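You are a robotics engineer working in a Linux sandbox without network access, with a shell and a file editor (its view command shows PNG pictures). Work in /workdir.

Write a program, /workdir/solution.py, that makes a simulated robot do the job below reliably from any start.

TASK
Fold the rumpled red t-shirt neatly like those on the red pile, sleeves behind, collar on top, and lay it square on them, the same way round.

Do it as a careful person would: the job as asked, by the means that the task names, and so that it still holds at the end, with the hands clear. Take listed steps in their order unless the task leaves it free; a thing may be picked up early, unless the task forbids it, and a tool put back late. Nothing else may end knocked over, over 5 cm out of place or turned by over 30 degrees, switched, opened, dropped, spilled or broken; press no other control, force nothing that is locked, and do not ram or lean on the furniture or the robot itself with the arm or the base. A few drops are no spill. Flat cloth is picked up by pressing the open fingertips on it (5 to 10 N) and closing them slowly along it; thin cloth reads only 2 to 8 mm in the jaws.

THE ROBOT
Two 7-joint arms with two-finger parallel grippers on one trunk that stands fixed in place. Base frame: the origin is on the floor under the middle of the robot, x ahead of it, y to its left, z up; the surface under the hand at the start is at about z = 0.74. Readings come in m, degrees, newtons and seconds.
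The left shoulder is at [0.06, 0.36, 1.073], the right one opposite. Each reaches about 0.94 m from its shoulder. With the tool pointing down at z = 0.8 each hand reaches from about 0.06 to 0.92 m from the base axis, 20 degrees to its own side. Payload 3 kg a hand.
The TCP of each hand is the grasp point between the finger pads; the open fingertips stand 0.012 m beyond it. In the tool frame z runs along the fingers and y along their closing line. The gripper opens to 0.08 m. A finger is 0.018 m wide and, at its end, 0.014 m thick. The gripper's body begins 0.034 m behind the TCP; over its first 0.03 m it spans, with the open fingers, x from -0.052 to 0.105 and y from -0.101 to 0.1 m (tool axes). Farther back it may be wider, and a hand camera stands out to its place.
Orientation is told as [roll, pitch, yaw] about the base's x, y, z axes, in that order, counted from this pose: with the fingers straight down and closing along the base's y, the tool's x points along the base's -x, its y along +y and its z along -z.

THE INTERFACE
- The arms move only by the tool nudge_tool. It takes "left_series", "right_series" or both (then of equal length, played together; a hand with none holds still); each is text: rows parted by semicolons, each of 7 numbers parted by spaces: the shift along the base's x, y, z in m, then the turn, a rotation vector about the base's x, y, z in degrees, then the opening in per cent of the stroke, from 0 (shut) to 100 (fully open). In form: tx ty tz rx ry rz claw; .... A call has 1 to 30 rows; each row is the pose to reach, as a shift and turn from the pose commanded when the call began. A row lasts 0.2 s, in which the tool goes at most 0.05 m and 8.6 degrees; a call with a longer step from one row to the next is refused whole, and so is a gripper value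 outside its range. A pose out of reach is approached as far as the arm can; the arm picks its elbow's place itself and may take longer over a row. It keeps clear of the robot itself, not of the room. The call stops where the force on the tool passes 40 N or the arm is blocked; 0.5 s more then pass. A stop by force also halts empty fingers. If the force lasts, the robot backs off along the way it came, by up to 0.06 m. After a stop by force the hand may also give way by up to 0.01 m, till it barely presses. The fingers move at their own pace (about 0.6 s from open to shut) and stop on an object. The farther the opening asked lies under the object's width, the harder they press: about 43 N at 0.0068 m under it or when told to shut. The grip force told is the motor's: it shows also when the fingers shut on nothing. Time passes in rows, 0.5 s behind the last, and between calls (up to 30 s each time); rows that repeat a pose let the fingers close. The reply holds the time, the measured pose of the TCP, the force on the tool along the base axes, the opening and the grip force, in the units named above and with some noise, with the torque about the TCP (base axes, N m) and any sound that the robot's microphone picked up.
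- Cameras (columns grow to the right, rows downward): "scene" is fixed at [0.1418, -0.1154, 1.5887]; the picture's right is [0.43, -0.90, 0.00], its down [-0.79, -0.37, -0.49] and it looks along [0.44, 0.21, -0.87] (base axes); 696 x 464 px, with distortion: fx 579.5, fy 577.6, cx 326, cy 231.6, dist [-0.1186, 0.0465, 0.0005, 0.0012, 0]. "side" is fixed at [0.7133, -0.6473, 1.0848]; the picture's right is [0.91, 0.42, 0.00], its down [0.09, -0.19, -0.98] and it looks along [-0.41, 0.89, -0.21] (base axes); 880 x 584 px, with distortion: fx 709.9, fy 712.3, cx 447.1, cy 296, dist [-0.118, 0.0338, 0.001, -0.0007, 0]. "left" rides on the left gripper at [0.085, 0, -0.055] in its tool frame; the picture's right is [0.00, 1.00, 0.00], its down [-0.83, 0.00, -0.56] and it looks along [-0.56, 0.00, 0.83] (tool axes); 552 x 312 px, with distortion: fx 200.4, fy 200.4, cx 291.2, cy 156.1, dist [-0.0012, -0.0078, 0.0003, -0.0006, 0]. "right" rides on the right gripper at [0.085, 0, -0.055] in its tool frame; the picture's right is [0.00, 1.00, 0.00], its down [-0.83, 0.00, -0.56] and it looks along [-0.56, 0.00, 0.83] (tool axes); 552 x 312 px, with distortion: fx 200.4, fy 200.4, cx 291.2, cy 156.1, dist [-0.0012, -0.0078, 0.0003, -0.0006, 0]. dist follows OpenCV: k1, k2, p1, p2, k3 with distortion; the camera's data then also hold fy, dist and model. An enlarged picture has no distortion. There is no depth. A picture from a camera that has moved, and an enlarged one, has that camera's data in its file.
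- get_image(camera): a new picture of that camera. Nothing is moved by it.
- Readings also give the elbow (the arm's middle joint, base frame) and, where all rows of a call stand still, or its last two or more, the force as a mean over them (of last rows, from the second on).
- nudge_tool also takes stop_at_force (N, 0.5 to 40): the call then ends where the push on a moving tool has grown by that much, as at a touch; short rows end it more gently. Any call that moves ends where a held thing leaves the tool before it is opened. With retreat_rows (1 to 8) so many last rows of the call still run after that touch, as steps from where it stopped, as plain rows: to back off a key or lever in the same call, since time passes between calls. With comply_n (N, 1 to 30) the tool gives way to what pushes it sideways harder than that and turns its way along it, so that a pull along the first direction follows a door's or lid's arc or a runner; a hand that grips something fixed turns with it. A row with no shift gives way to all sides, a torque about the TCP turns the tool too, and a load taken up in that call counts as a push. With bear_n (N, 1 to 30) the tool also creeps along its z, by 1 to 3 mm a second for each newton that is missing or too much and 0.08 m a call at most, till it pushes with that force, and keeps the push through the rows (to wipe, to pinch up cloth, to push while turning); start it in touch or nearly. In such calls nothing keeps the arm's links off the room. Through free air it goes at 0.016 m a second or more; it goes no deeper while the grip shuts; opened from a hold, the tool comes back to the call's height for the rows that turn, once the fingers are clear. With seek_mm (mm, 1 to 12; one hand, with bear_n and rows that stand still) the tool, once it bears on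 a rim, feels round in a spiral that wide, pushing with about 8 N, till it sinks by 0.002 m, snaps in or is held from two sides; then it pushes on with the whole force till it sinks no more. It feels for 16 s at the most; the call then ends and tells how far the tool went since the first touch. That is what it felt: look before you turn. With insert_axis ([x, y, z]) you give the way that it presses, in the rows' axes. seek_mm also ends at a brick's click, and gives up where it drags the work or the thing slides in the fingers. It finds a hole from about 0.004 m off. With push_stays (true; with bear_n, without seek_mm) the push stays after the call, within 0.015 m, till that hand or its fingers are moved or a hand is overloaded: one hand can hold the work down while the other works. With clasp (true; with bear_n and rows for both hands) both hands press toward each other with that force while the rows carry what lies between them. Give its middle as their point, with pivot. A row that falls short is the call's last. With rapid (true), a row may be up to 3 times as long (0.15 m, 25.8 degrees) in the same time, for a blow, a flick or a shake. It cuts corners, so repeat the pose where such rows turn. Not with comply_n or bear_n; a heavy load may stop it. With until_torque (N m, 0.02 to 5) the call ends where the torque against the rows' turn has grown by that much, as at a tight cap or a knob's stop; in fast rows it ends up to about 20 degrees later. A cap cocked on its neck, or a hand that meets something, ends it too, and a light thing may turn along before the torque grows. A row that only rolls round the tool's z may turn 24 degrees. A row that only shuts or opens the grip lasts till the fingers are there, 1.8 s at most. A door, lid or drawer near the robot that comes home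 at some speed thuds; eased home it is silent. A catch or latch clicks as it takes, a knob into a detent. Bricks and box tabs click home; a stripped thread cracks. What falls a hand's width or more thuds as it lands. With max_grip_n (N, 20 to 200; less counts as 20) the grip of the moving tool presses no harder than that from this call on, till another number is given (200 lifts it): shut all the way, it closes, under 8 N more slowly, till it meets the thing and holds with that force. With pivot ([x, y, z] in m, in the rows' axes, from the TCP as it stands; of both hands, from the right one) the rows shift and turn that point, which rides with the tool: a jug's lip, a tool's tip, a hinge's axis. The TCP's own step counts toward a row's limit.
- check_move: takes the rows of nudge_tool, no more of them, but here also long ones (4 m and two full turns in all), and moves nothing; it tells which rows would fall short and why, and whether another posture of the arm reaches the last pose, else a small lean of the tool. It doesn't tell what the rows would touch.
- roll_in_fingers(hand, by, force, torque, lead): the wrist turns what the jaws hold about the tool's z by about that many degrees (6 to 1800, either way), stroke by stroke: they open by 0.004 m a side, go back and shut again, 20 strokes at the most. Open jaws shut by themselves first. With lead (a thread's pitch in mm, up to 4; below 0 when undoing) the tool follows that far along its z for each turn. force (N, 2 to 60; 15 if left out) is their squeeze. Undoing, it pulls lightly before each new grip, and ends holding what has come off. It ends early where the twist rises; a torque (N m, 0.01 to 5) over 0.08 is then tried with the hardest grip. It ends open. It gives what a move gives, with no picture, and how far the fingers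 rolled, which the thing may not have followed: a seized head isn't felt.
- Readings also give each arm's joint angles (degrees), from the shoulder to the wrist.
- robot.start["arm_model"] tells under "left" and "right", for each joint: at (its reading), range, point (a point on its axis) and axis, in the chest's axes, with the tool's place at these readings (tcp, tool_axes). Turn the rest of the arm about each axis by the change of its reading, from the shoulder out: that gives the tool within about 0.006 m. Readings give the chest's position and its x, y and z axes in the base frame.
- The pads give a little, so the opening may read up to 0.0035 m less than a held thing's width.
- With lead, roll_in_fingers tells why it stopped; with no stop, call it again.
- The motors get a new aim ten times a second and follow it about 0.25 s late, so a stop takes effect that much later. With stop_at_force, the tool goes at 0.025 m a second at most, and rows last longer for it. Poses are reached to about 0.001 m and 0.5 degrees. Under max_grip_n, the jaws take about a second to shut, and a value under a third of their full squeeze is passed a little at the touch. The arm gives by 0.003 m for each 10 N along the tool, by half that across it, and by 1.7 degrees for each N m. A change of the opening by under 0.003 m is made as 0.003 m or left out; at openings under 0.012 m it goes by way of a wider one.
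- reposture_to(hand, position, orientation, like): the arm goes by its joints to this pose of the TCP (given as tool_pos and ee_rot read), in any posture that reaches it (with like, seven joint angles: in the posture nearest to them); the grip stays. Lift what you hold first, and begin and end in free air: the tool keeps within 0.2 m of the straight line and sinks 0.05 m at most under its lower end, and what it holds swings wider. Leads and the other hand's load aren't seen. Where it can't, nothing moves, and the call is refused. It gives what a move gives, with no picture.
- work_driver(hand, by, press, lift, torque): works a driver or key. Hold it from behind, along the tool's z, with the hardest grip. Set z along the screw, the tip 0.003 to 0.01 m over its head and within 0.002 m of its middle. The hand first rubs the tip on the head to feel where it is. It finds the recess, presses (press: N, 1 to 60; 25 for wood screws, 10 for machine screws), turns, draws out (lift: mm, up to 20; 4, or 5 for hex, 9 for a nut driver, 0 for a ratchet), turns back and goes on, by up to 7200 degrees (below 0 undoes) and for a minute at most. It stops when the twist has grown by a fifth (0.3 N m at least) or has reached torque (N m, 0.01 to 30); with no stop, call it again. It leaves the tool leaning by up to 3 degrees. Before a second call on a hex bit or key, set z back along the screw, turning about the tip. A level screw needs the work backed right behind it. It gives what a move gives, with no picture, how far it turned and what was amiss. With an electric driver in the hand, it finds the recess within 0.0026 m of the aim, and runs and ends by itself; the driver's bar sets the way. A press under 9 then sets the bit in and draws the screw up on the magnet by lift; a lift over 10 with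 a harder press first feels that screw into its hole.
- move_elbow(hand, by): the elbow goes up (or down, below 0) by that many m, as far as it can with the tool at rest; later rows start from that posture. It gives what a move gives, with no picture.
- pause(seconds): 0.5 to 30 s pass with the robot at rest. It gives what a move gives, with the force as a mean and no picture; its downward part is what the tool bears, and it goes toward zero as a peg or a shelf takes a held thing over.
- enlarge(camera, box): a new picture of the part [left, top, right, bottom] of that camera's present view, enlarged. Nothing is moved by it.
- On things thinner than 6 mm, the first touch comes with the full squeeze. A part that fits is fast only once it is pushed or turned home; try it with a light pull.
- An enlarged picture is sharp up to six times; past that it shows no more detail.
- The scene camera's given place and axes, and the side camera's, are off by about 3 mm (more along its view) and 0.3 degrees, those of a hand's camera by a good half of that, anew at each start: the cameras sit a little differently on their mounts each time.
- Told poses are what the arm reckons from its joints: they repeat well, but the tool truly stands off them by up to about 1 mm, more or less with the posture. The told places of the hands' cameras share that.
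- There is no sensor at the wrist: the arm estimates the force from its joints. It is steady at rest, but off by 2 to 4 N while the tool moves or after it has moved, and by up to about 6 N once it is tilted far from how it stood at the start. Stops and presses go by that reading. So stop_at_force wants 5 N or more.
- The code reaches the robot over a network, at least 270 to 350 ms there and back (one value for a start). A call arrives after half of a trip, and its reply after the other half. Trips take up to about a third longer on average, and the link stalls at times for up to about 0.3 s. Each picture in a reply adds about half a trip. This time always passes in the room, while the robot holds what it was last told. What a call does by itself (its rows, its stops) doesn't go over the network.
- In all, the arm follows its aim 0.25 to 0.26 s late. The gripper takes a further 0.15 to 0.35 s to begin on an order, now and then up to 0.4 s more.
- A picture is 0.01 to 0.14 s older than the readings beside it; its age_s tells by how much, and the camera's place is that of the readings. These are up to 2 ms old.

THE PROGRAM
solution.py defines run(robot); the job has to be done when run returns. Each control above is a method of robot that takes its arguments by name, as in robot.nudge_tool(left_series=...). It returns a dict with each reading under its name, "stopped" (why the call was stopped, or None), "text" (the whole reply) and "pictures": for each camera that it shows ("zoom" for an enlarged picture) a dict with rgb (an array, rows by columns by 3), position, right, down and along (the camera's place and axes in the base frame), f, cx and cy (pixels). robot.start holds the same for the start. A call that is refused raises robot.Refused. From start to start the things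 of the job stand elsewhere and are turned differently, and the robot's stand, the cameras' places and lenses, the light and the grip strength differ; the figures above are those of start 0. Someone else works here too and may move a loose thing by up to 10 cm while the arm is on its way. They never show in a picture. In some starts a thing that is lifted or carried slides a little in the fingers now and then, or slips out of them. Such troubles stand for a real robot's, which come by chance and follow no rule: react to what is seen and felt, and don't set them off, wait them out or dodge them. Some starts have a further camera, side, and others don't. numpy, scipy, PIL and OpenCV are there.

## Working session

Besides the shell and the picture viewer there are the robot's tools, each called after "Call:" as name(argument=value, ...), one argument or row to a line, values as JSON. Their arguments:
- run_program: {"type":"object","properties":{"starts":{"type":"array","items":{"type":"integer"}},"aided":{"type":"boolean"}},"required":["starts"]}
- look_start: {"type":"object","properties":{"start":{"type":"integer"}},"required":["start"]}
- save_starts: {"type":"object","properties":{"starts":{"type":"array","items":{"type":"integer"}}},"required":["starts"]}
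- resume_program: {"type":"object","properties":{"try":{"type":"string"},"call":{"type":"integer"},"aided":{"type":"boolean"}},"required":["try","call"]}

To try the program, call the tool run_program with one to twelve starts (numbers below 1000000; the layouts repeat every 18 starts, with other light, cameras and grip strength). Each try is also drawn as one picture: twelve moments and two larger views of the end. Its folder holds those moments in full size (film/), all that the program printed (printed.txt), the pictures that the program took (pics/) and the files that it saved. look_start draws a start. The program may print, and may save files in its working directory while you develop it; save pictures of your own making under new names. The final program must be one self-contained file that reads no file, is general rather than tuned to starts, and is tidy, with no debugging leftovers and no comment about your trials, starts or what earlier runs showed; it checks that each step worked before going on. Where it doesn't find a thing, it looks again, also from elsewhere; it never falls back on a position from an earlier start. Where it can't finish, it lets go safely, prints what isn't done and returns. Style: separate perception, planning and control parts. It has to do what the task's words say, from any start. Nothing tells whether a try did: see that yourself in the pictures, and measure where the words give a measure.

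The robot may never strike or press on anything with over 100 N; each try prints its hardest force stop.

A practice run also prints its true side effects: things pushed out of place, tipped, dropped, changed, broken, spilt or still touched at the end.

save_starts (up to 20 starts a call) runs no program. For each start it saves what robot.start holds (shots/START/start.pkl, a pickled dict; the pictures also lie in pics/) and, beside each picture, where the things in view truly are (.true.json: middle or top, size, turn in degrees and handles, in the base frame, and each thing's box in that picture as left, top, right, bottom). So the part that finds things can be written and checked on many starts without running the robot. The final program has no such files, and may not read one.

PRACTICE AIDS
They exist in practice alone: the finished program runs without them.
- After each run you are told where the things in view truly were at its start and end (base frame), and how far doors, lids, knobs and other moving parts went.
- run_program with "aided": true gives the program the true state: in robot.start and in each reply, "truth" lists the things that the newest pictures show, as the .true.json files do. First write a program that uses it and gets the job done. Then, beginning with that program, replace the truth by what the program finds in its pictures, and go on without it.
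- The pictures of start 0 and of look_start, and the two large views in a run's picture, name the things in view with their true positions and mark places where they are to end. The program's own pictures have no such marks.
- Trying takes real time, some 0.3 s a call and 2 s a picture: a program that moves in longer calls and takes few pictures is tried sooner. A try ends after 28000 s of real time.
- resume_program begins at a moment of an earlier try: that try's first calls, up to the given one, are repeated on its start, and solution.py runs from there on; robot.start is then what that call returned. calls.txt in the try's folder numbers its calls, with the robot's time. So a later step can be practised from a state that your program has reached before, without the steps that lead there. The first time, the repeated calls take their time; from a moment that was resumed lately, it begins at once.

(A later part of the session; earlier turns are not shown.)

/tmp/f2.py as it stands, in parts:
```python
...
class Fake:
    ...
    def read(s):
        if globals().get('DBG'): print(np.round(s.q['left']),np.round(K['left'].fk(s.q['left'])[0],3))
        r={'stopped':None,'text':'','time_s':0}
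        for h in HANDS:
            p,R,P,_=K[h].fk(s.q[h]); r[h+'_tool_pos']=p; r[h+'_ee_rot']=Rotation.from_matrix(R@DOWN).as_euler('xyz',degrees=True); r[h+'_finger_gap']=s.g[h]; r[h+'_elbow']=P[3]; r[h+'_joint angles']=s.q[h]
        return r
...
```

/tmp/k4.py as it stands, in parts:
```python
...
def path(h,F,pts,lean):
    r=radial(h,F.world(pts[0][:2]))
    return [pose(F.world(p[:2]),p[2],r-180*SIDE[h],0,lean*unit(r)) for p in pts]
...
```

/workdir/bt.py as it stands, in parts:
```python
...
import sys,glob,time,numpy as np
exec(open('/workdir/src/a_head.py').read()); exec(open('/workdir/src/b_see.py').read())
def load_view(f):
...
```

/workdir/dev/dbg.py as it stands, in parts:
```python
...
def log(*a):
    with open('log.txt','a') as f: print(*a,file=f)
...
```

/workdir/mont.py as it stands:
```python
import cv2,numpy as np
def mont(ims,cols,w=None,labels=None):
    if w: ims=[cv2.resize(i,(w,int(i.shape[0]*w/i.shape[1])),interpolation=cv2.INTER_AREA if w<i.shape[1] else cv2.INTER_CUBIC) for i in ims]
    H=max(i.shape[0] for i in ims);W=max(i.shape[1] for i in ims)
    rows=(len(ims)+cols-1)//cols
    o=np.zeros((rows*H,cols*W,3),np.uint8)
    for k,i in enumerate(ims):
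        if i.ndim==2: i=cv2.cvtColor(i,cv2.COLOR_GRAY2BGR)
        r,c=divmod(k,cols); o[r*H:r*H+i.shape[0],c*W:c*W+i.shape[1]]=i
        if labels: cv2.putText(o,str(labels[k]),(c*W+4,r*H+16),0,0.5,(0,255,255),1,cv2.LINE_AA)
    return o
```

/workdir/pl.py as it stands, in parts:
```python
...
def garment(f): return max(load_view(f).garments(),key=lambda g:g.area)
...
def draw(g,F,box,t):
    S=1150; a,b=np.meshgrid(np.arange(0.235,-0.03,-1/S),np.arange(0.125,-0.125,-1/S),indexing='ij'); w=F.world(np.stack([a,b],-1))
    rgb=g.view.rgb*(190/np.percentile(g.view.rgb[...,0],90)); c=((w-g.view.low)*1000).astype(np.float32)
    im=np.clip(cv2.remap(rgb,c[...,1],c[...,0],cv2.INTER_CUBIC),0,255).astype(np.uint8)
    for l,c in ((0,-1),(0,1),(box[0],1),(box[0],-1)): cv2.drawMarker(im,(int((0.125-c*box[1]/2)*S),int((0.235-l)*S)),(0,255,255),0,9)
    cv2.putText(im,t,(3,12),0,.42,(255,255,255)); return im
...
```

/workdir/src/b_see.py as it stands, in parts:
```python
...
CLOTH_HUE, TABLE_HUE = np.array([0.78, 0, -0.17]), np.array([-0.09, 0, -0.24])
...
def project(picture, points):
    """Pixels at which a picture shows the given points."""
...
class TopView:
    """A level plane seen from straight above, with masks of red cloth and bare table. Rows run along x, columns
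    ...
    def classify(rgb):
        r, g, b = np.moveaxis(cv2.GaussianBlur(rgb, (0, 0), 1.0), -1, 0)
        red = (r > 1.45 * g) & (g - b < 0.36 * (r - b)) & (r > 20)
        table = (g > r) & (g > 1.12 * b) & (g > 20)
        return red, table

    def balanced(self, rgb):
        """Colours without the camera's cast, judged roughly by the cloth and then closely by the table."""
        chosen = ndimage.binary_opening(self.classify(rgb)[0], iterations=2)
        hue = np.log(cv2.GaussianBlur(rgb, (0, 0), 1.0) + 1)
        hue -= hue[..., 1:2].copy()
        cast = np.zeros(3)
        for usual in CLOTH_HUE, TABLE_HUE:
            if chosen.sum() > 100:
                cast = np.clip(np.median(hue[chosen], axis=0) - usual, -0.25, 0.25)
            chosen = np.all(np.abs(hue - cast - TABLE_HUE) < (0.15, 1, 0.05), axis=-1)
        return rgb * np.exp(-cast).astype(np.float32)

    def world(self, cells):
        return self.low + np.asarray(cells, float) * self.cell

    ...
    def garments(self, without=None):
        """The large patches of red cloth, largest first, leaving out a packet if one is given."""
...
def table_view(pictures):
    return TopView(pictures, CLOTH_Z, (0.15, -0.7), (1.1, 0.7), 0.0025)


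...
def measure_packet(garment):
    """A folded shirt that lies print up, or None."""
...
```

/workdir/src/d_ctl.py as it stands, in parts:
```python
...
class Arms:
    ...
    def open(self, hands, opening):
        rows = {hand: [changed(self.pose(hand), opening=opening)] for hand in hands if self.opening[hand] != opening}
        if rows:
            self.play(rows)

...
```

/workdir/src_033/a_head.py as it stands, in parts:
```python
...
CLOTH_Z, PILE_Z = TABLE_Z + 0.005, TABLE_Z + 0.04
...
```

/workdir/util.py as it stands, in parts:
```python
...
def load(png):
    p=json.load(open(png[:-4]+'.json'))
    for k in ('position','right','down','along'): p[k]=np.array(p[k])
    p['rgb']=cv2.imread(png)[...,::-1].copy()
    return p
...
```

View /workdir/view/a.png

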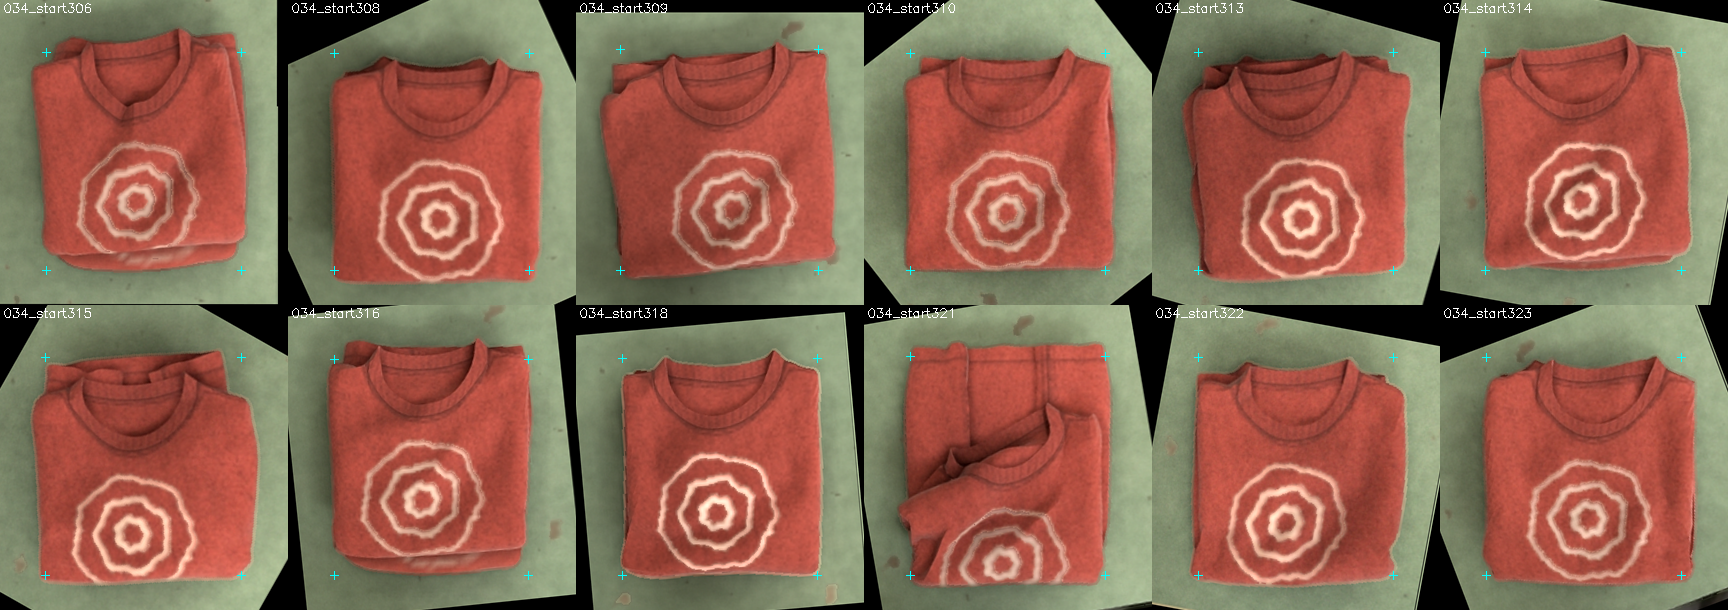

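```bash
cd /workdir && python3 pl.py -p 034_start306 034_start315 034_start321 034_start316 034_start309 034_start314 >/dev/null; awk '/plan_half_fold/{p=1} p' runs/034_start321/log.txt | head -50 | cut -c1-170; echo; awk '/plan_transfer/{p=1} p' runs/034_start313/log.txt | grep -E '^>|^\[|!!' | cut -c1-150; for s in 315 322 308 323; do echo $s; grep -E 'find_on_pile|plan_tug|measure_packet' runs/034_start$s/log.txt | tail -5| cut -c1-130; done
```

```text
> plan_half_fold M[{l:(0.461 0.088 0.762 -152.954 -11.189 -11.073 42.000), r:(0.360 -0.014 0.762 47.046 10.309 4.065 42.000)} {l:l[(0.458 0.090 0.774 -152.954 -11.189 -11
[go] t=191.3 real=1112 
    r 0.360 -0.014 0.852 | 47 10 4 | F -1 -1 3 | gap 79.9 | el 0.16 -0.27 1.37 | q 33 9 13 150 -31 12 28
[go] t=193.7 real=1115 
    l 0.461 0.087 0.852 | -153 -11 -11 | F 0 0 0 | gap 36.3 | el 0.20 0.30 1.36 | q 16 14 15 137 20 35 -140
[open/take] t=195.3 real=1117 
    l 0.461 0.088 0.852 | -153 -11 -11 | F 1 0 -0 | gap 33.3 | el 0.20 0.30 1.36 | q 16 14 15 137 20 35 -140
    r 0.360 -0.014 0.852 | 47 10 4 | F -1 -1 3 | gap 34.0 | el 0.16 -0.27 1.37 | q 33 9 13 150 -31 12 28
> swapped 0.00000
[pinch/take] t=197.3 real=1125 
    l 0.462 0.088 0.762 | -153 -11 -11 | F 0 1 3 | gap 33.3 | el 0.27 0.28 1.31 | q 16 29 15 134 20 23 -142
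    r 0.360 -0.013 0.762 | 47 10 4 | F -2 -2 2 | gap 34.0 | el 0.21 -0.21 1.32 | q 48 26 -6 143 -54 2 49
[pinch/take] t=200.5 real=1159 
    l 0.461 0.086 0.757 | -153 -11 -11 | F 2 1 6 | gap 1.7 | el 0.27 0.28 1.31 | q 16 29 16 134 20 23 -142
    r 0.361 -0.013 0.756 | 47 10 4 | F -2 -2 7 | gap 0.0 | el 0.21 -0.20 1.32 | q 49 27 -7 142 -54 1 50
[pinch/take] t=203.7 real=1194 
    r 0.366 -0.016 0.780 | 47 10 4 | F 0 0 1 | gap 34.0 | el 0.21 -0.23 1.33 | q 43 22 -1 144 -50 4 44
[pinch/take] t=204.7 real=1205 
    r 0.366 -0.017 0.762 | 47 11 4 | F -2 -0 2 | gap 34.0 | el 0.21 -0.21 1.32 | q 48 26 -7 143 -54 1 50
[pinch/take] t=206.9 real=1228 
    r 0.366 -0.016 0.760 | 47 11 4 | F -0 -0 6 | gap 3.0 | el 0.21 -0.20 1.32 | q 49 27 -8 142 -55 1 50
[carry_out] t=209.5 real=1325 stopped in row 10 (left hand): the held thing left the tool; the commanded pose is now the measured one
    l 0.561 -0.009 0.882 | -153 -11 -11 | F 1 2 0 | gap 0.0 | el 0.26 0.27 1.31 | q 20 29 15 108 11 48 -128
    r 0.466 -0.114 0.884 | 47 10 4 | F -1 -0 1 | gap 2.6 | el 0.16 -0.31 1.38 | q 14 5 16 149 -12 15 -6
[carry_out] t=211.9 real=1358 
    l 0.689 -0.130 0.767 | -153 4 -3 | F 0 1 1 | gap 0.0 | el 0.32 0.17 1.11 | q 36 70 4 54 -5 52 -113
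    r 0.595 -0.238 0.767 | 47 10 4 | F -2 0 3 | gap 3.0 | el 0.30 -0.35 1.30 | q 1 32 9 131 -18 6 -21
[open/let_go] t=213.3 real=1379 
    l 0.689 -0.130 0.766 | -153 4 -3 | F 1 0 1 | gap 36.0 | el 0.32 0.17 1.11 | q 36 70 4 54 -5 52 -113
[let_go/run] t=214.8 real=1400 
    l 0.688 -0.130 0.856 | -153 4 -3 | F 1 0 2 | gap 36.0 | el 0.31 0.17 1.16 | q 35 59 5 59 -5 57 -113
[open/let_go] t=216.2 real=1419 
    r 0.595 -0.238 0.766 | 47 10 4 | F 0 0 1 | gap 35.6 | el 0.30 -0.34 1.30 | q 1 32 9 131 -18 6 -21
[let_go/run] t=217.6 real=1438 
    r 0.594 -0.238 0.857 | 47 10 4 | F 0 -1 0 | gap 36.0 | el 0.24 -0.36 1.35 | q -7 19 18 135 -12 17 -26
[go] t=221.3 real=1442 
    l 0.420 0.321 1.160 | -90 -0 0 | F 1 -0 -1 | gap 36.0 | el -0.06 0.38 1.38 | q 7 -36 -1 140 -0 76 -83
[go] t=224.0 real=1446 
    r 0.539 -0.073 1.195 | 90 -0 -15 | F -2 -2 0 | gap 36.0 | el 0.15 -0.29 1.38 | q 49 5 -14 93 -11 91 -54
[open/pictures_from] t=225.8 real=1447 
    r 0.539 -0.073 1.195 | 90 -0 -15 | F -2 -2 0 | gap 79.9 | el 0.15 -0.29 1.38 | q 49 5 -14 93 -11 91 -55
[go] t=228.9 real=1455 
    r 0.597 -0.153 1.195 | 90 -0 -15 | F -1 -2 3 | gap 79.9 | el 0.16 -0.30 1.38 | q 42 7 -18 91 -11 89 -64
> detail 8 G((0.594 -0.159) a0.035 p21.5)
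> measure_packet P[F[(0.504 -0.111) -28.4] 0.2085 0.1706]
[go] t=233.8 real=1466 
    r 0.420 -0.320 1.160 | 90 -0 -0 | F -0 -1 1 | gap 79.9 | el -0.06 -0.38 1.38 | q 7 -36 -1 139 -0 76 -83
[go] t=235.3 real=1468 
    l 0.408 0.255 1.115 | -90 0 15 | F 1 1 0 | gap 36.0 | el -0.02 0.40 1.39 | q 25 -31 -1 142 -15 76 -61
[open/pictures_from] t=237.1 real=1470 

> plan_transfer M[{l:(0.651 0.031 0.767 54.151 8.708 -6.292 42.000)} {l:l[(0.651 0.031 0.767 54.151 8.708 -6.292 0.000) (0.811 0.067 0.775 5.578 6.988
[go] t=220.3 real=1259 
[open/take] t=221.9 real=1261 
> swapped 0.00000
[pinch/take] t=224.1 real=1270 
[pinch/take] t=227.1 real=1309 
[carry_out] t=240.1 real=1505 
[release/carry_out] t=242.5 real=1532 
[go] t=247.7 real=1538 
[open/pictures_from] t=249.6 real=1540 
> detail 9 G((0.781 0.404) a0.033 p32.9)
[go] t=255.2 real=1552 
[go] t=258.6 real=1556 
[open/let_go] t=262.5 real=1564 
[open/let_go] t=264.6 real=1566 
[go] t=268.0 real=1570 
[go] t=271.3 real=1574 
[open/pictures_from] t=273.4 real=1576 
> detail 10 G((0.781 0.404) a0.033 p33.4)
> find_on_pile P[F[(0.697 0.366) 26.8] 0.1934 0.1781]
> plan_tug M[{l:(0.736 0.303 0.807 -63.195 9.589 4.845 42.000)} {l:l[(0.736 0.303 0.822 -63.195 9.589 4.845 0.000) (0.722 0.296 0.825 -74.195 0.000 0.
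[go] t=278.4 real=1587 
[open/take] t=280.0 real=1588 
> swapped 0.00000
[pinch/take] t=282.2 real=1597 
[pinch/take] t=284.8 real=1625 
[carry_out] t=287.2 real=1648 
[release/carry_out] t=289.8 real=1660 
[go] t=291.9 real=1662 
[open/pictures_from] t=293.7 real=1663 
> detail 11 G((0.775 0.391) a0.034 p34.3)
> find_on_pile P[F[(0.681 0.361) 15.8] 0.1934 0.1781]
[go] t=299.6 real=1672 
315
> measure_packet P[F[(0.572 0.380) 29.6] 0.1897 0.1702]
> find_on_pile P[F[(0.579 0.376) 40.6] 0.1850 0.1815]
> plan_tug M[{l:(0.633 0.322 0.807 -49.440 8.162 6.986 42.000)} {l:l[(0.633 0.322 0.822 -49.440 8.162 6.986 0.000) (0.627 0.319 0.
> find_on_pile P[F[(0.558 0.368) 27.6] 0.1850 0.1815]
> plan_tug None
322
> measure_packet None
> measure_packet P[F[(0.514 -0.117) -43.2] 0.1822 0.1823]
> measure_packet P[F[(0.366 0.198) 10.4] 0.1893 0.1699]
> find_on_pile P[F[(0.353 0.194) 9.4] 0.1822 0.1823]
> plan_tug None
308
> measure_packet P[F[(0.551 -0.075) -45.0] 0.1892 0.1782]
> measure_packet P[F[(0.522 0.324) -24.4] 0.1886 0.1699]
> find_on_pile P[F[(0.532 0.318) -17.4] 0.1892 0.1782]
> plan_tug M[{l:(0.516 0.245 0.807 -107.413 10.251 -3.215 42.000)} {l:l[(0.516 0.245 0.822 -107.413 10.251 -3.215 0.000) (0.503 0.
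> find_on_pile P[F[(0.510 0.321) -23.4] 0.1892 0.1782]
323
> measure_packet P[F[(0.567 -0.053) -48.4] 0.1805 0.1815]
> measure_packet P[F[(0.431 0.338) -20.7] 0.1893 0.1699]
> find_on_pile P[F[(0.438 0.331) -12.7] 0.1805 0.1815]
> plan_tug M[{l:(0.428 0.256 0.807 -102.688 10.481 -2.360 42.000)} {l:l[(0.428 0.256 0.822 -102.688 10.481 -2.360 0.000) (0.421 0.
> find_on_pile P[F[(0.421 0.337) -21.7] 0.1805 0.1815]
```

View /workdir/view/a.png

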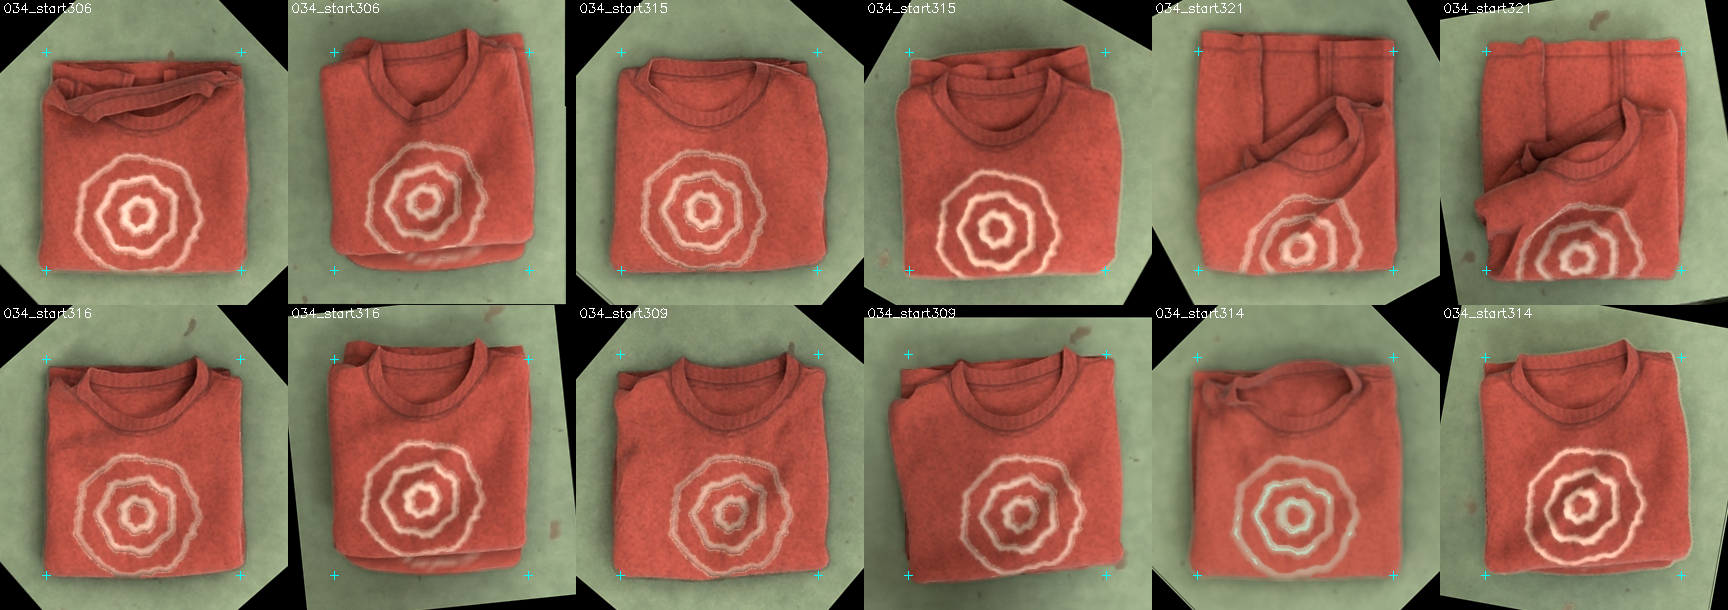

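```bash
cd /workdir && cat > pt.py <<'EOF'
# pt.py runs: packet, then every view on the pile, in the pile's frame -> view/a.png
exec(open('/workdir/pl.py').read().split("tiles=[]")[0])
rows=[]
for pat in sys.argv[1:]:
  for d in sorted(glob.glob('runs/'+pat)):
    L=open(d+'/log.txt').read().split('\n'); k=[i for i,l in enumerate(L) if l.startswith('> plan_transfer')]
    n=[int(l.split()[2]) for l in L[:k[0]] if l.startswith('> detail')][-1]; fs=sorted(glob.glob(d+'/v*.npz'))
    pk,pile=garment(fs[n-2]),garment(fs[n-1]); A,B=measure_packet(pk),measure_packet(pile)
    rows+=[draw(pk,A.frame,(B.length,B.width),d[5:])]+[draw(garment(f),B.frame,(B.length,B.width),f[-7:-4]) for f in fs[n:]]
rows+=[draw(pile,B.frame,(B.length,B.width),'pile')]
C=6; rows+=[rows[0]*0]*(-len(rows)%C if len(rows)>C else 0)
cv2.imwrite('view/a.png',np.vstack([np.hstack(rows[i:i+C]) for i in range(0,len(rows),C)])[...,::-1])
EOF
python3 pt.py 034_start308 034_start315 034_start323; awk '/> detail 9/{p=1} p' runs/034_start313/log.txt | head -8 | cut -c1-150; ls runs/034_start313/pics | grep png | tail -22 | tr '\n' ' '; awk '/> plan_tug M/{p=1} p' runs/034_start315/log.txt | head -14 | cut -c1-150
```

```text
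> detail 9 G((0.781 0.404) a0.033 p32.9)
[go] t=255.2 real=1552 
    l 0.420 0.320 1.160 | -90 0 0 | F -1 -1 2 | gap 79.8 | el -0.06 0.38 1.38 | q 7 -36 -1 140 -0 76 -83
[go] t=258.6 real=1556 
    r 0.675 -0.074 1.195 | 90 -0 -15 | F 0 -1 1 | gap 79.8 | el 0.26 -0.23 1.30 | q 36 32 -12 54 -7 100 -65
[open/let_go] t=262.5 real=1564 
    l 0.420 0.320 1.160 | -90 0 0 | F 1 0 0 | gap 36.3 | el -0.06 0.38 1.38 | q 7 -36 -1 140 -0 76 -83
[open/let_go] t=264.6 real=1566 
123_zoom.png 128_scene.png 129_left.png 130_right.png 131_zoom.png 134_scene.png 143_scene.png 144_left.png 145_right.png 146_zoom.png 149_scene.png 150_right.png 151_left.png 159_scene.png 160_left.png 161_right.png 162_zoom.png 165_scene.png 172_scene.png 173_left.png 174_right.png 175_zoom.png > plan_tug M[{l:(0.633 0.322 0.807 -49.440 8.162 6.986 42.000)} {l:l[(0.633 0.322 0.822 -49.440 8.162 6.986 0.000) (0.627 0.319 0.825 -60.440 0.000 0.
[go] t=273.6 real=1546 
    l 0.633 0.323 0.897 | -50 9 7 | F -1 -1 2 | gap 80.2 | el 0.23 0.34 1.35 | q 6 16 -2 128 -15 29 -32
[open/take] t=275.3 real=1547 
    l 0.633 0.322 0.897 | -50 8 7 | F -1 -1 2 | gap 34.2 | el 0.23 0.34 1.35 | q 6 16 -2 128 -15 29 -33
> swapped 0.00000
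[pinch/take] t=277.6 real=1556 
    l 0.632 0.323 0.807 | -49 8 7 | F -2 -1 1 | gap 34.2 | el 0.28 0.34 1.31 | q 8 28 -4 126 -18 19 -28
[pinch/take] t=280.9 real=1587 
    l 0.634 0.323 0.799 | -49 8 7 | F -3 -1 5 | gap 1.9 | el 0.29 0.34 1.31 | q 8 30 -4 125 -18 19 -28
[carry_out] t=283.1 real=1607 
    l 0.627 0.319 0.808 | -61 -0 -0 | F -1 0 2 | gap 1.5 | el 0.28 0.37 1.31 | q -5 29 8 123 -8 29 -51
[release/carry_out] t=285.6 real=1619 
    l 0.611 0.310 0.898 | -61 -0 -0 | F -1 -0 -0 | gap 35.7 | el 0.22 0.36 1.35 | q -6 16 11 126 -4 38 -52
```

View /workdir/view/a.png

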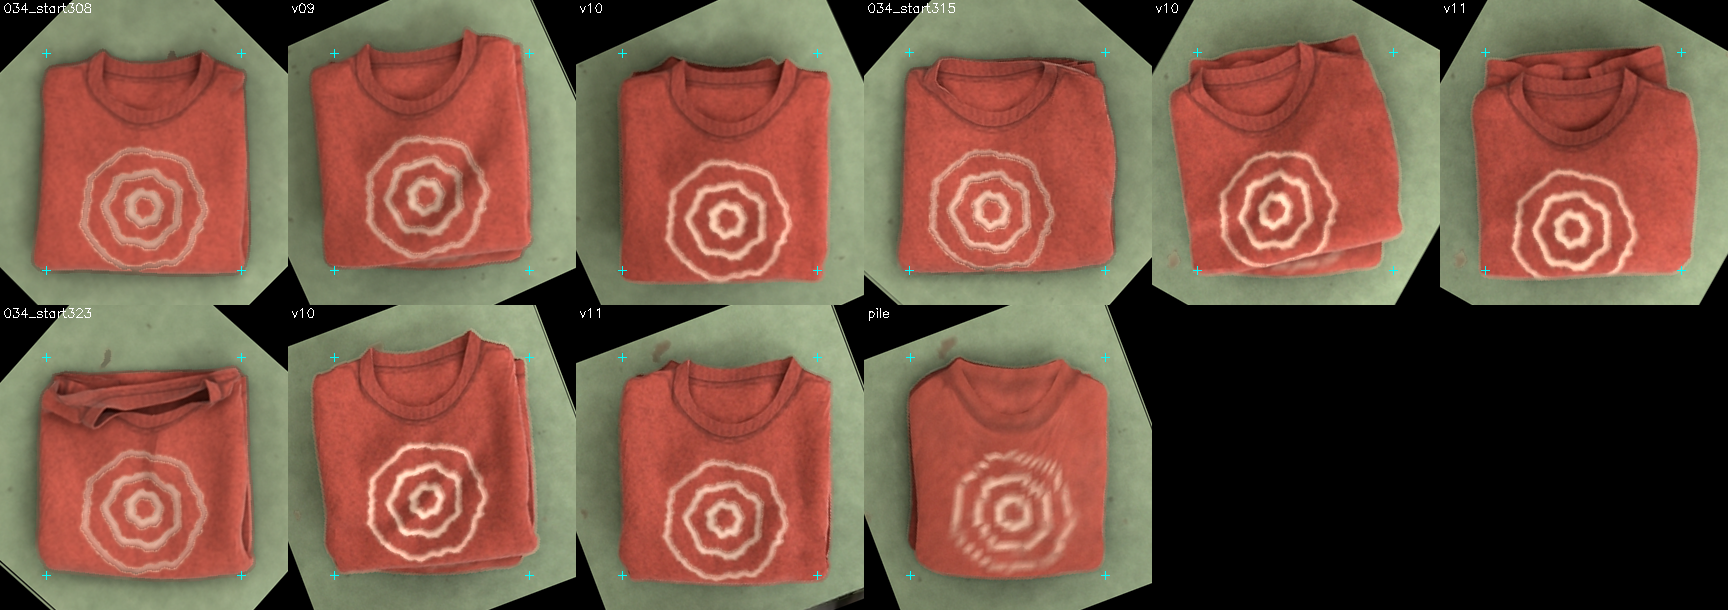

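```bash
cd /workdir && cat pics.py | head -20; cat > tvw.py <<'EOF'
# tvw.py run 144_left,145_right ... : table views -> view/a.png
import sys,json,glob
from PIL import Image
for f in ('a_head','b_see'): exec(open(f'/workdir/src/{f}.py').read())
def pic(run,n):
    p=json.load(open(f'runs/{run}/pics/{n}.json')); p['rgb']=np.array(Image.open(f'runs/{run}/pics/{n}.png').convert('RGB')); return p
if __name__=='__main__':
    T=[]
    for a in sys.argv[2:]:
        v=table_view([pic(sys.argv[1],n) for n in a.split(',')]); im=np.clip(v.rgb,0,255).astype(np.uint8)
        for g in v.garments(): im[g.mask^ndimage.binary_erosion(g.mask)]=(255,255,0); print(a,g.centre.round(3),round(g.area,4))
        T.append(im[::-1,::-1])
    cv2.imwrite('view/a.png',np.hstack(T)[...,::-1])
EOF
python3 tvw.py 034_start313 144_left,145_right 150_right,151_left 160_left,161_right
```

```text
import sys,glob,os
from mont import *
# usage: pics.py run[_startN] cols w [filter...]
runs=sorted(glob.glob('runs/'+(sys.argv[1] if '_' in sys.argv[1] else '%03d_*'%int(sys.argv[1]))))
cols=int(sys.argv[2]) if len(sys.argv)>2 else 3
w=int(sys.argv[3]) if len(sys.argv)>3 else 620
F=[]
for run in runs:
    f=[x for x in sorted(glob.glob(run+'/pics/*.png')) if not os.path.basename(x).startswith('000')]
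    for k in sys.argv[4:]:
        if ':' in k:
            a,b=k.split(':'); f=f[int(a) if a else None:int(b) if b else None]
        else: f=[x for x in f if any(q in os.path.basename(x) for q in k.split(','))]
    F+=f
cv2.imwrite('view/a.png',mont([cv2.imread(x) for x in F],cols,w,[x.split('/')[1]+' '+os.path.basename(x) for x in F]))
print(len(F))
144_left,145_right [ 0.338 -0.223] 0.0828
144_left,145_right [0.781 0.408] 0.0418
150_right,151_left [0.791 0.437] 0.051
160_left,161_right [0.782 0.404] 0.0409
```

View /workdir/view/a.png

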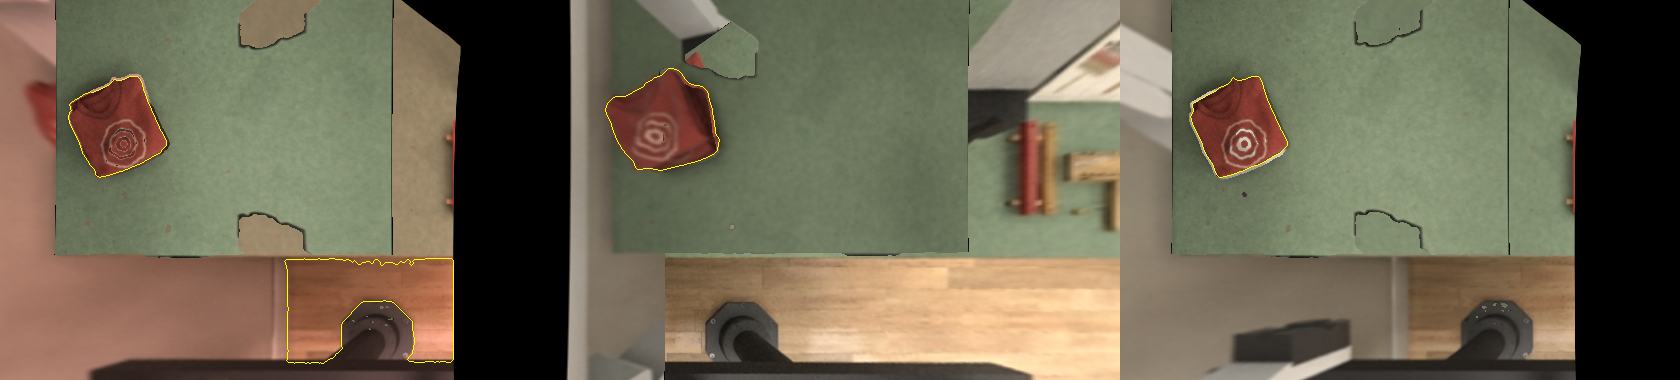

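```bash
cd /workdir && cat > cast.py <<'EOF'
exec(open('/workdir/tvw.py').read().split("if __name__")[0])
import os
def hue_of(p):
    x, y = np.meshgrid(np.arange(0.15,1.1,0.005),np.arange(-0.7,0.7,0.005), indexing="ij"); plane=np.stack([x,y,np.full_like(x,CLOTH_Z)],-1)
    rgb=cv2.remap(np.asarray(p["rgb"], np.float32), project(p,plane).astype(np.float32), None, cv2.INTER_LINEAR); return rgb
v=TopView.__new__(TopView)
for d in sorted(glob.glob('runs/03[34]_*')):
    o=[]
    for cam in ('left','right','scene'):
        C=[]
        for f in sorted(glob.glob(d+'/pics/*_%s.png'%cam)):
            rgb=hue_of(pic(d[5:],os.path.basename(f)[:-4])); b=v.balanced(rgb); C.append(np.log(rgb.sum((0,1))/b.sum((0,1)))[[0,2]])
        C=np.array(C); m=np.median(C,0); dev=np.abs(C-m).max(1); o.append('%s %5.2f %5.2f bad %d/%d max %.2f'%(cam[0],*m,(dev>0.05).sum(),len(C),dev.max()))
    print(d[5:],' | '.join(o))
EOF
python3 cast.py
```

```text
033_start218 l  0.03 -0.02 bad 0/13 max 0.01 | r  0.07 -0.04 bad 0/11 max 0.00 | s  0.01 -0.01 bad 0/17 max 0.01
033_start219 l  0.03 -0.06 bad 0/17 max 0.01 | r  0.02 -0.07 bad 0/15 max 0.01 | s  0.07 -0.08 bad 0/25 max 0.01
033_start222 l -0.03  0.03 bad 0/15 max 0.02 | r -0.06  0.03 bad 0/13 max 0.00 | s -0.03  0.02 bad 0/21 max 0.01
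033_start223 l -0.02 -0.02 bad 0/12 max 0.01 | r  0.01 -0.06 bad 0/10 max 0.00 | s -0.00 -0.03 bad 0/15 max 0.01
033_start224 l -0.00  0.02 bad 0/14 max 0.01 | r -0.04  0.03 bad 0/12 max 0.00 | s -0.06  0.03 bad 0/19 max 0.01
033_start225 l  0.03 -0.02 bad 0/13 max 0.02 | r  0.03 -0.02 bad 0/11 max 0.00 | s -0.01 -0.00 bad 0/17 max 0.01
033_start226 l -0.03  0.02 bad 1/13 max 0.18 | r  0.07 -0.05 bad 0/11 max 0.01 | s  0.00 -0.00 bad 0/17 max 0.00
033_start228 l  0.06 -0.03 bad 0/12 max 0.02 | r  0.02 -0.00 bad 0/10 max 0.00 | s  0.02  0.00 bad 0/15 max 0.01
033_start229 l -0.02  0.00 bad 0/12 max 0.01 | r -0.05 -0.00 bad 0/10 max 0.00 | s -0.02  0.01 bad 0/15 max 0.00
033_start231 l  0.01  0.03 bad 0/13 max 0.01 | r  0.02 -0.01 bad 0/12 max 0.01 | s -0.01  0.04 bad 0/17 max 0.01
033_start232 l  0.01 -0.05 bad 0/16 max 0.01 | r  0.03 -0.04 bad 0/14 max 0.00 | s  0.03 -0.06 bad 0/23 max 0.02
033_start241 l  0.03 -0.03 bad 0/9 max 0.01 | r -0.10  0.02 bad 0/9 max 0.00 | s  0.02 -0.06 bad 0/12 max 0.01
034_start306 l -0.06  0.02 bad 0/12 max 0.01 | r  0.02 -0.05 bad 1/13 max 0.18 | s -0.01  0.01 bad 0/19 max 0.01
034_start308 l -0.02  0.01 bad 0/12 max 0.01 | r  0.01  0.01 bad 1/13 max 0.16 | s -0.03  0.02 bad 2/19 max 0.22
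034_start309 l  0.03 -0.01 bad 0/11 max 0.01 | r -0.01  0.02 bad 0/12 max 0.01 | s -0.00  0.02 bad 0/17 max 0.01
034_start310 l -0.03 -0.00 bad 0/12 max 0.00 | r -0.03  0.00 bad 0/13 max 0.01 | s  0.01 -0.03 bad 0/18 max 0.01
034_start313 l -0.06  0.07 bad 1/14 max 0.17 | r -0.02  0.06 bad 2/15 max 0.23 | s -0.04  0.07 bad 0/21 max 0.01
034_start314 l -0.06  0.04 bad 0/12 max 0.01 | r  0.06 -0.03 bad 2/13 max 0.21 | s -0.07  0.02 bad 3/19 max 0.18
034_start315 l -0.03  0.08 bad 0/13 max 0.01 | r -0.00  0.03 bad 1/14 max 0.19 | s -0.09  0.07 bad 0/21 max 0.00
034_start316 l  0.02  0.02 bad 0/11 max 0.01 | r -0.02  0.04 bad 0/12 max 0.01 | s  0.05 -0.00 bad 0/17 max 0.01
034_start318 l  0.01 -0.02 bad 0/13 max 0.02 | r -0.03  0.00 bad 1/14 max 0.17 | s  0.04 -0.03 bad 0/21 max 0.02
034_start321 l  0.01 -0.02 bad 0/13 max 0.00 | r -0.01 -0.00 bad 0/14 max 0.00 | s -0.02 -0.02 bad 0/20 max 0.01
034_start322 l -0.05  0.05 bad 0/12 max 0.01 | r -0.09  0.05 bad 0/13 max 0.00 | s -0.02  0.01 bad 0/19 max 0.01
034_start323 l  0.01 -0.02 bad 0/13 max 0.02 | r  0.00  0.00 bad 1/14 max 0.17 | s -0.08  0.05 bad 0/21 max 0.01
```

```bash
cd /workdir && python3 - <<'EOF'
s=open('src/b_see.py').read()
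a=s.index('    def balanced(self, rgb):'); b=s.index('    def world(self, cells):')
s=s[:a]+'''    def balanced(self, rgb):
        """Colours without the camera's cast. It is judged by the table, for which the cloth gives a first guess."""
        hue = np.log(cv2.GaussianBlur(rgb, (0, 0), 1.0) + 1)
        hue -= hue[..., 1:2].copy()
        cloth = ndimage.binary_opening(self.classify(rgb)[0], iterations=2)
        guesses = [np.zeros(3)] + ([np.median(hue[cloth], axis=0) - CLOTH_HUE] if cloth.sum() > 100 else [])
        table = max((np.all(np.abs(hue - np.clip(guess, -0.12, 0.12) - TABLE_HUE) < (0.15, 1, 0.06), axis=-1)
                     for guess in guesses), key=np.sum)
        cast = np.median(hue[table], axis=0) - TABLE_HUE if table.sum() > 100 else guesses[-1]
        return rgb * np.exp(-cast).astype(np.float32)

'''+s[b:]
open('src/b_see.py','w').write(s)
EOF
python3 cast.py | grep -v "max 0.0[0-3] |.*max 0.0[0-3] |.*max 0.0[0-3]$"; python3 tvw.py 034_start313 144_left,145_right
```

```text
144_left,145_right [0.781 0.407] 0.0416
```

```bash
cd /workdir && cat dev/which.py | cut -c1-300; for d in runs/034_*; do python3 - $d <<'EOF'
import sys,re,numpy as np
L=open(sys.argv[1]+'/log.txt').read().split('\n')
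k=[i for i,l in enumerate(L) if l.startswith('> find_on_pile')][0]
num=lambda l:[float(x) for x in re.findall(r'-?\d+\.\d+',l)]
p=num([l for l in L[:k] if l.startswith('> measure_packet P')][-1]); q=num(L[k]); a=np.radians(p[2]); d=np.subtract(q[:2],p[:2])
print(sys.argv[1][5:],'along %.0f across %.0f turn %.0f'%(1e3*d@[np.cos(a),np.sin(a)],1e3*d@[-np.sin(a),np.cos(a)],q[2]-p[2]))
EOF
done
```

```text
FP={0: (0.14, -0.12, 1.59), 1: (0.7, 0.04, 1.71), 2: (0.31, -0.19, 1.68), 3: (0.24, -0.18, 1.67), 4: (0.23, -0.13, 1.64), 5: (0.41, -0.01, 1.74), 6: (0.24, 0.2, 1.64), 7: (0.47, -0.06, 1.65), 8: (0.68, -0.0, 1.65), 9: (0.67, 0.14, 1.56), 10: (0.79, 0.1, 1.64), 11: (0.29, -0.28, 1.67), 12: (0.12, 0.3
def which(robot):
    p=robot.start['pictures']['scene']['position']
    return min(FP,key=lambda k:np.linalg.norm(p-FP[k]))
034_start306 along 12 across -3 turn 5
034_start308 along 12 across -1 turn 7
034_start309 along -1 across -7 turn 5
034_start310 along -2 across 4 turn -2
034_start313 along 9 across -6 turn 11
034_start314 along 8 across 1 turn 0
034_start315 along 4 across -7 turn 11
034_start316 along 14 across 0 turn 2
034_start318 along -3 across -1 turn 0
034_start321 along -6 across 8 turn -1
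034_start322 along -14 across -2 turn -1
034_start323 along 9 across -4 turn 8
```

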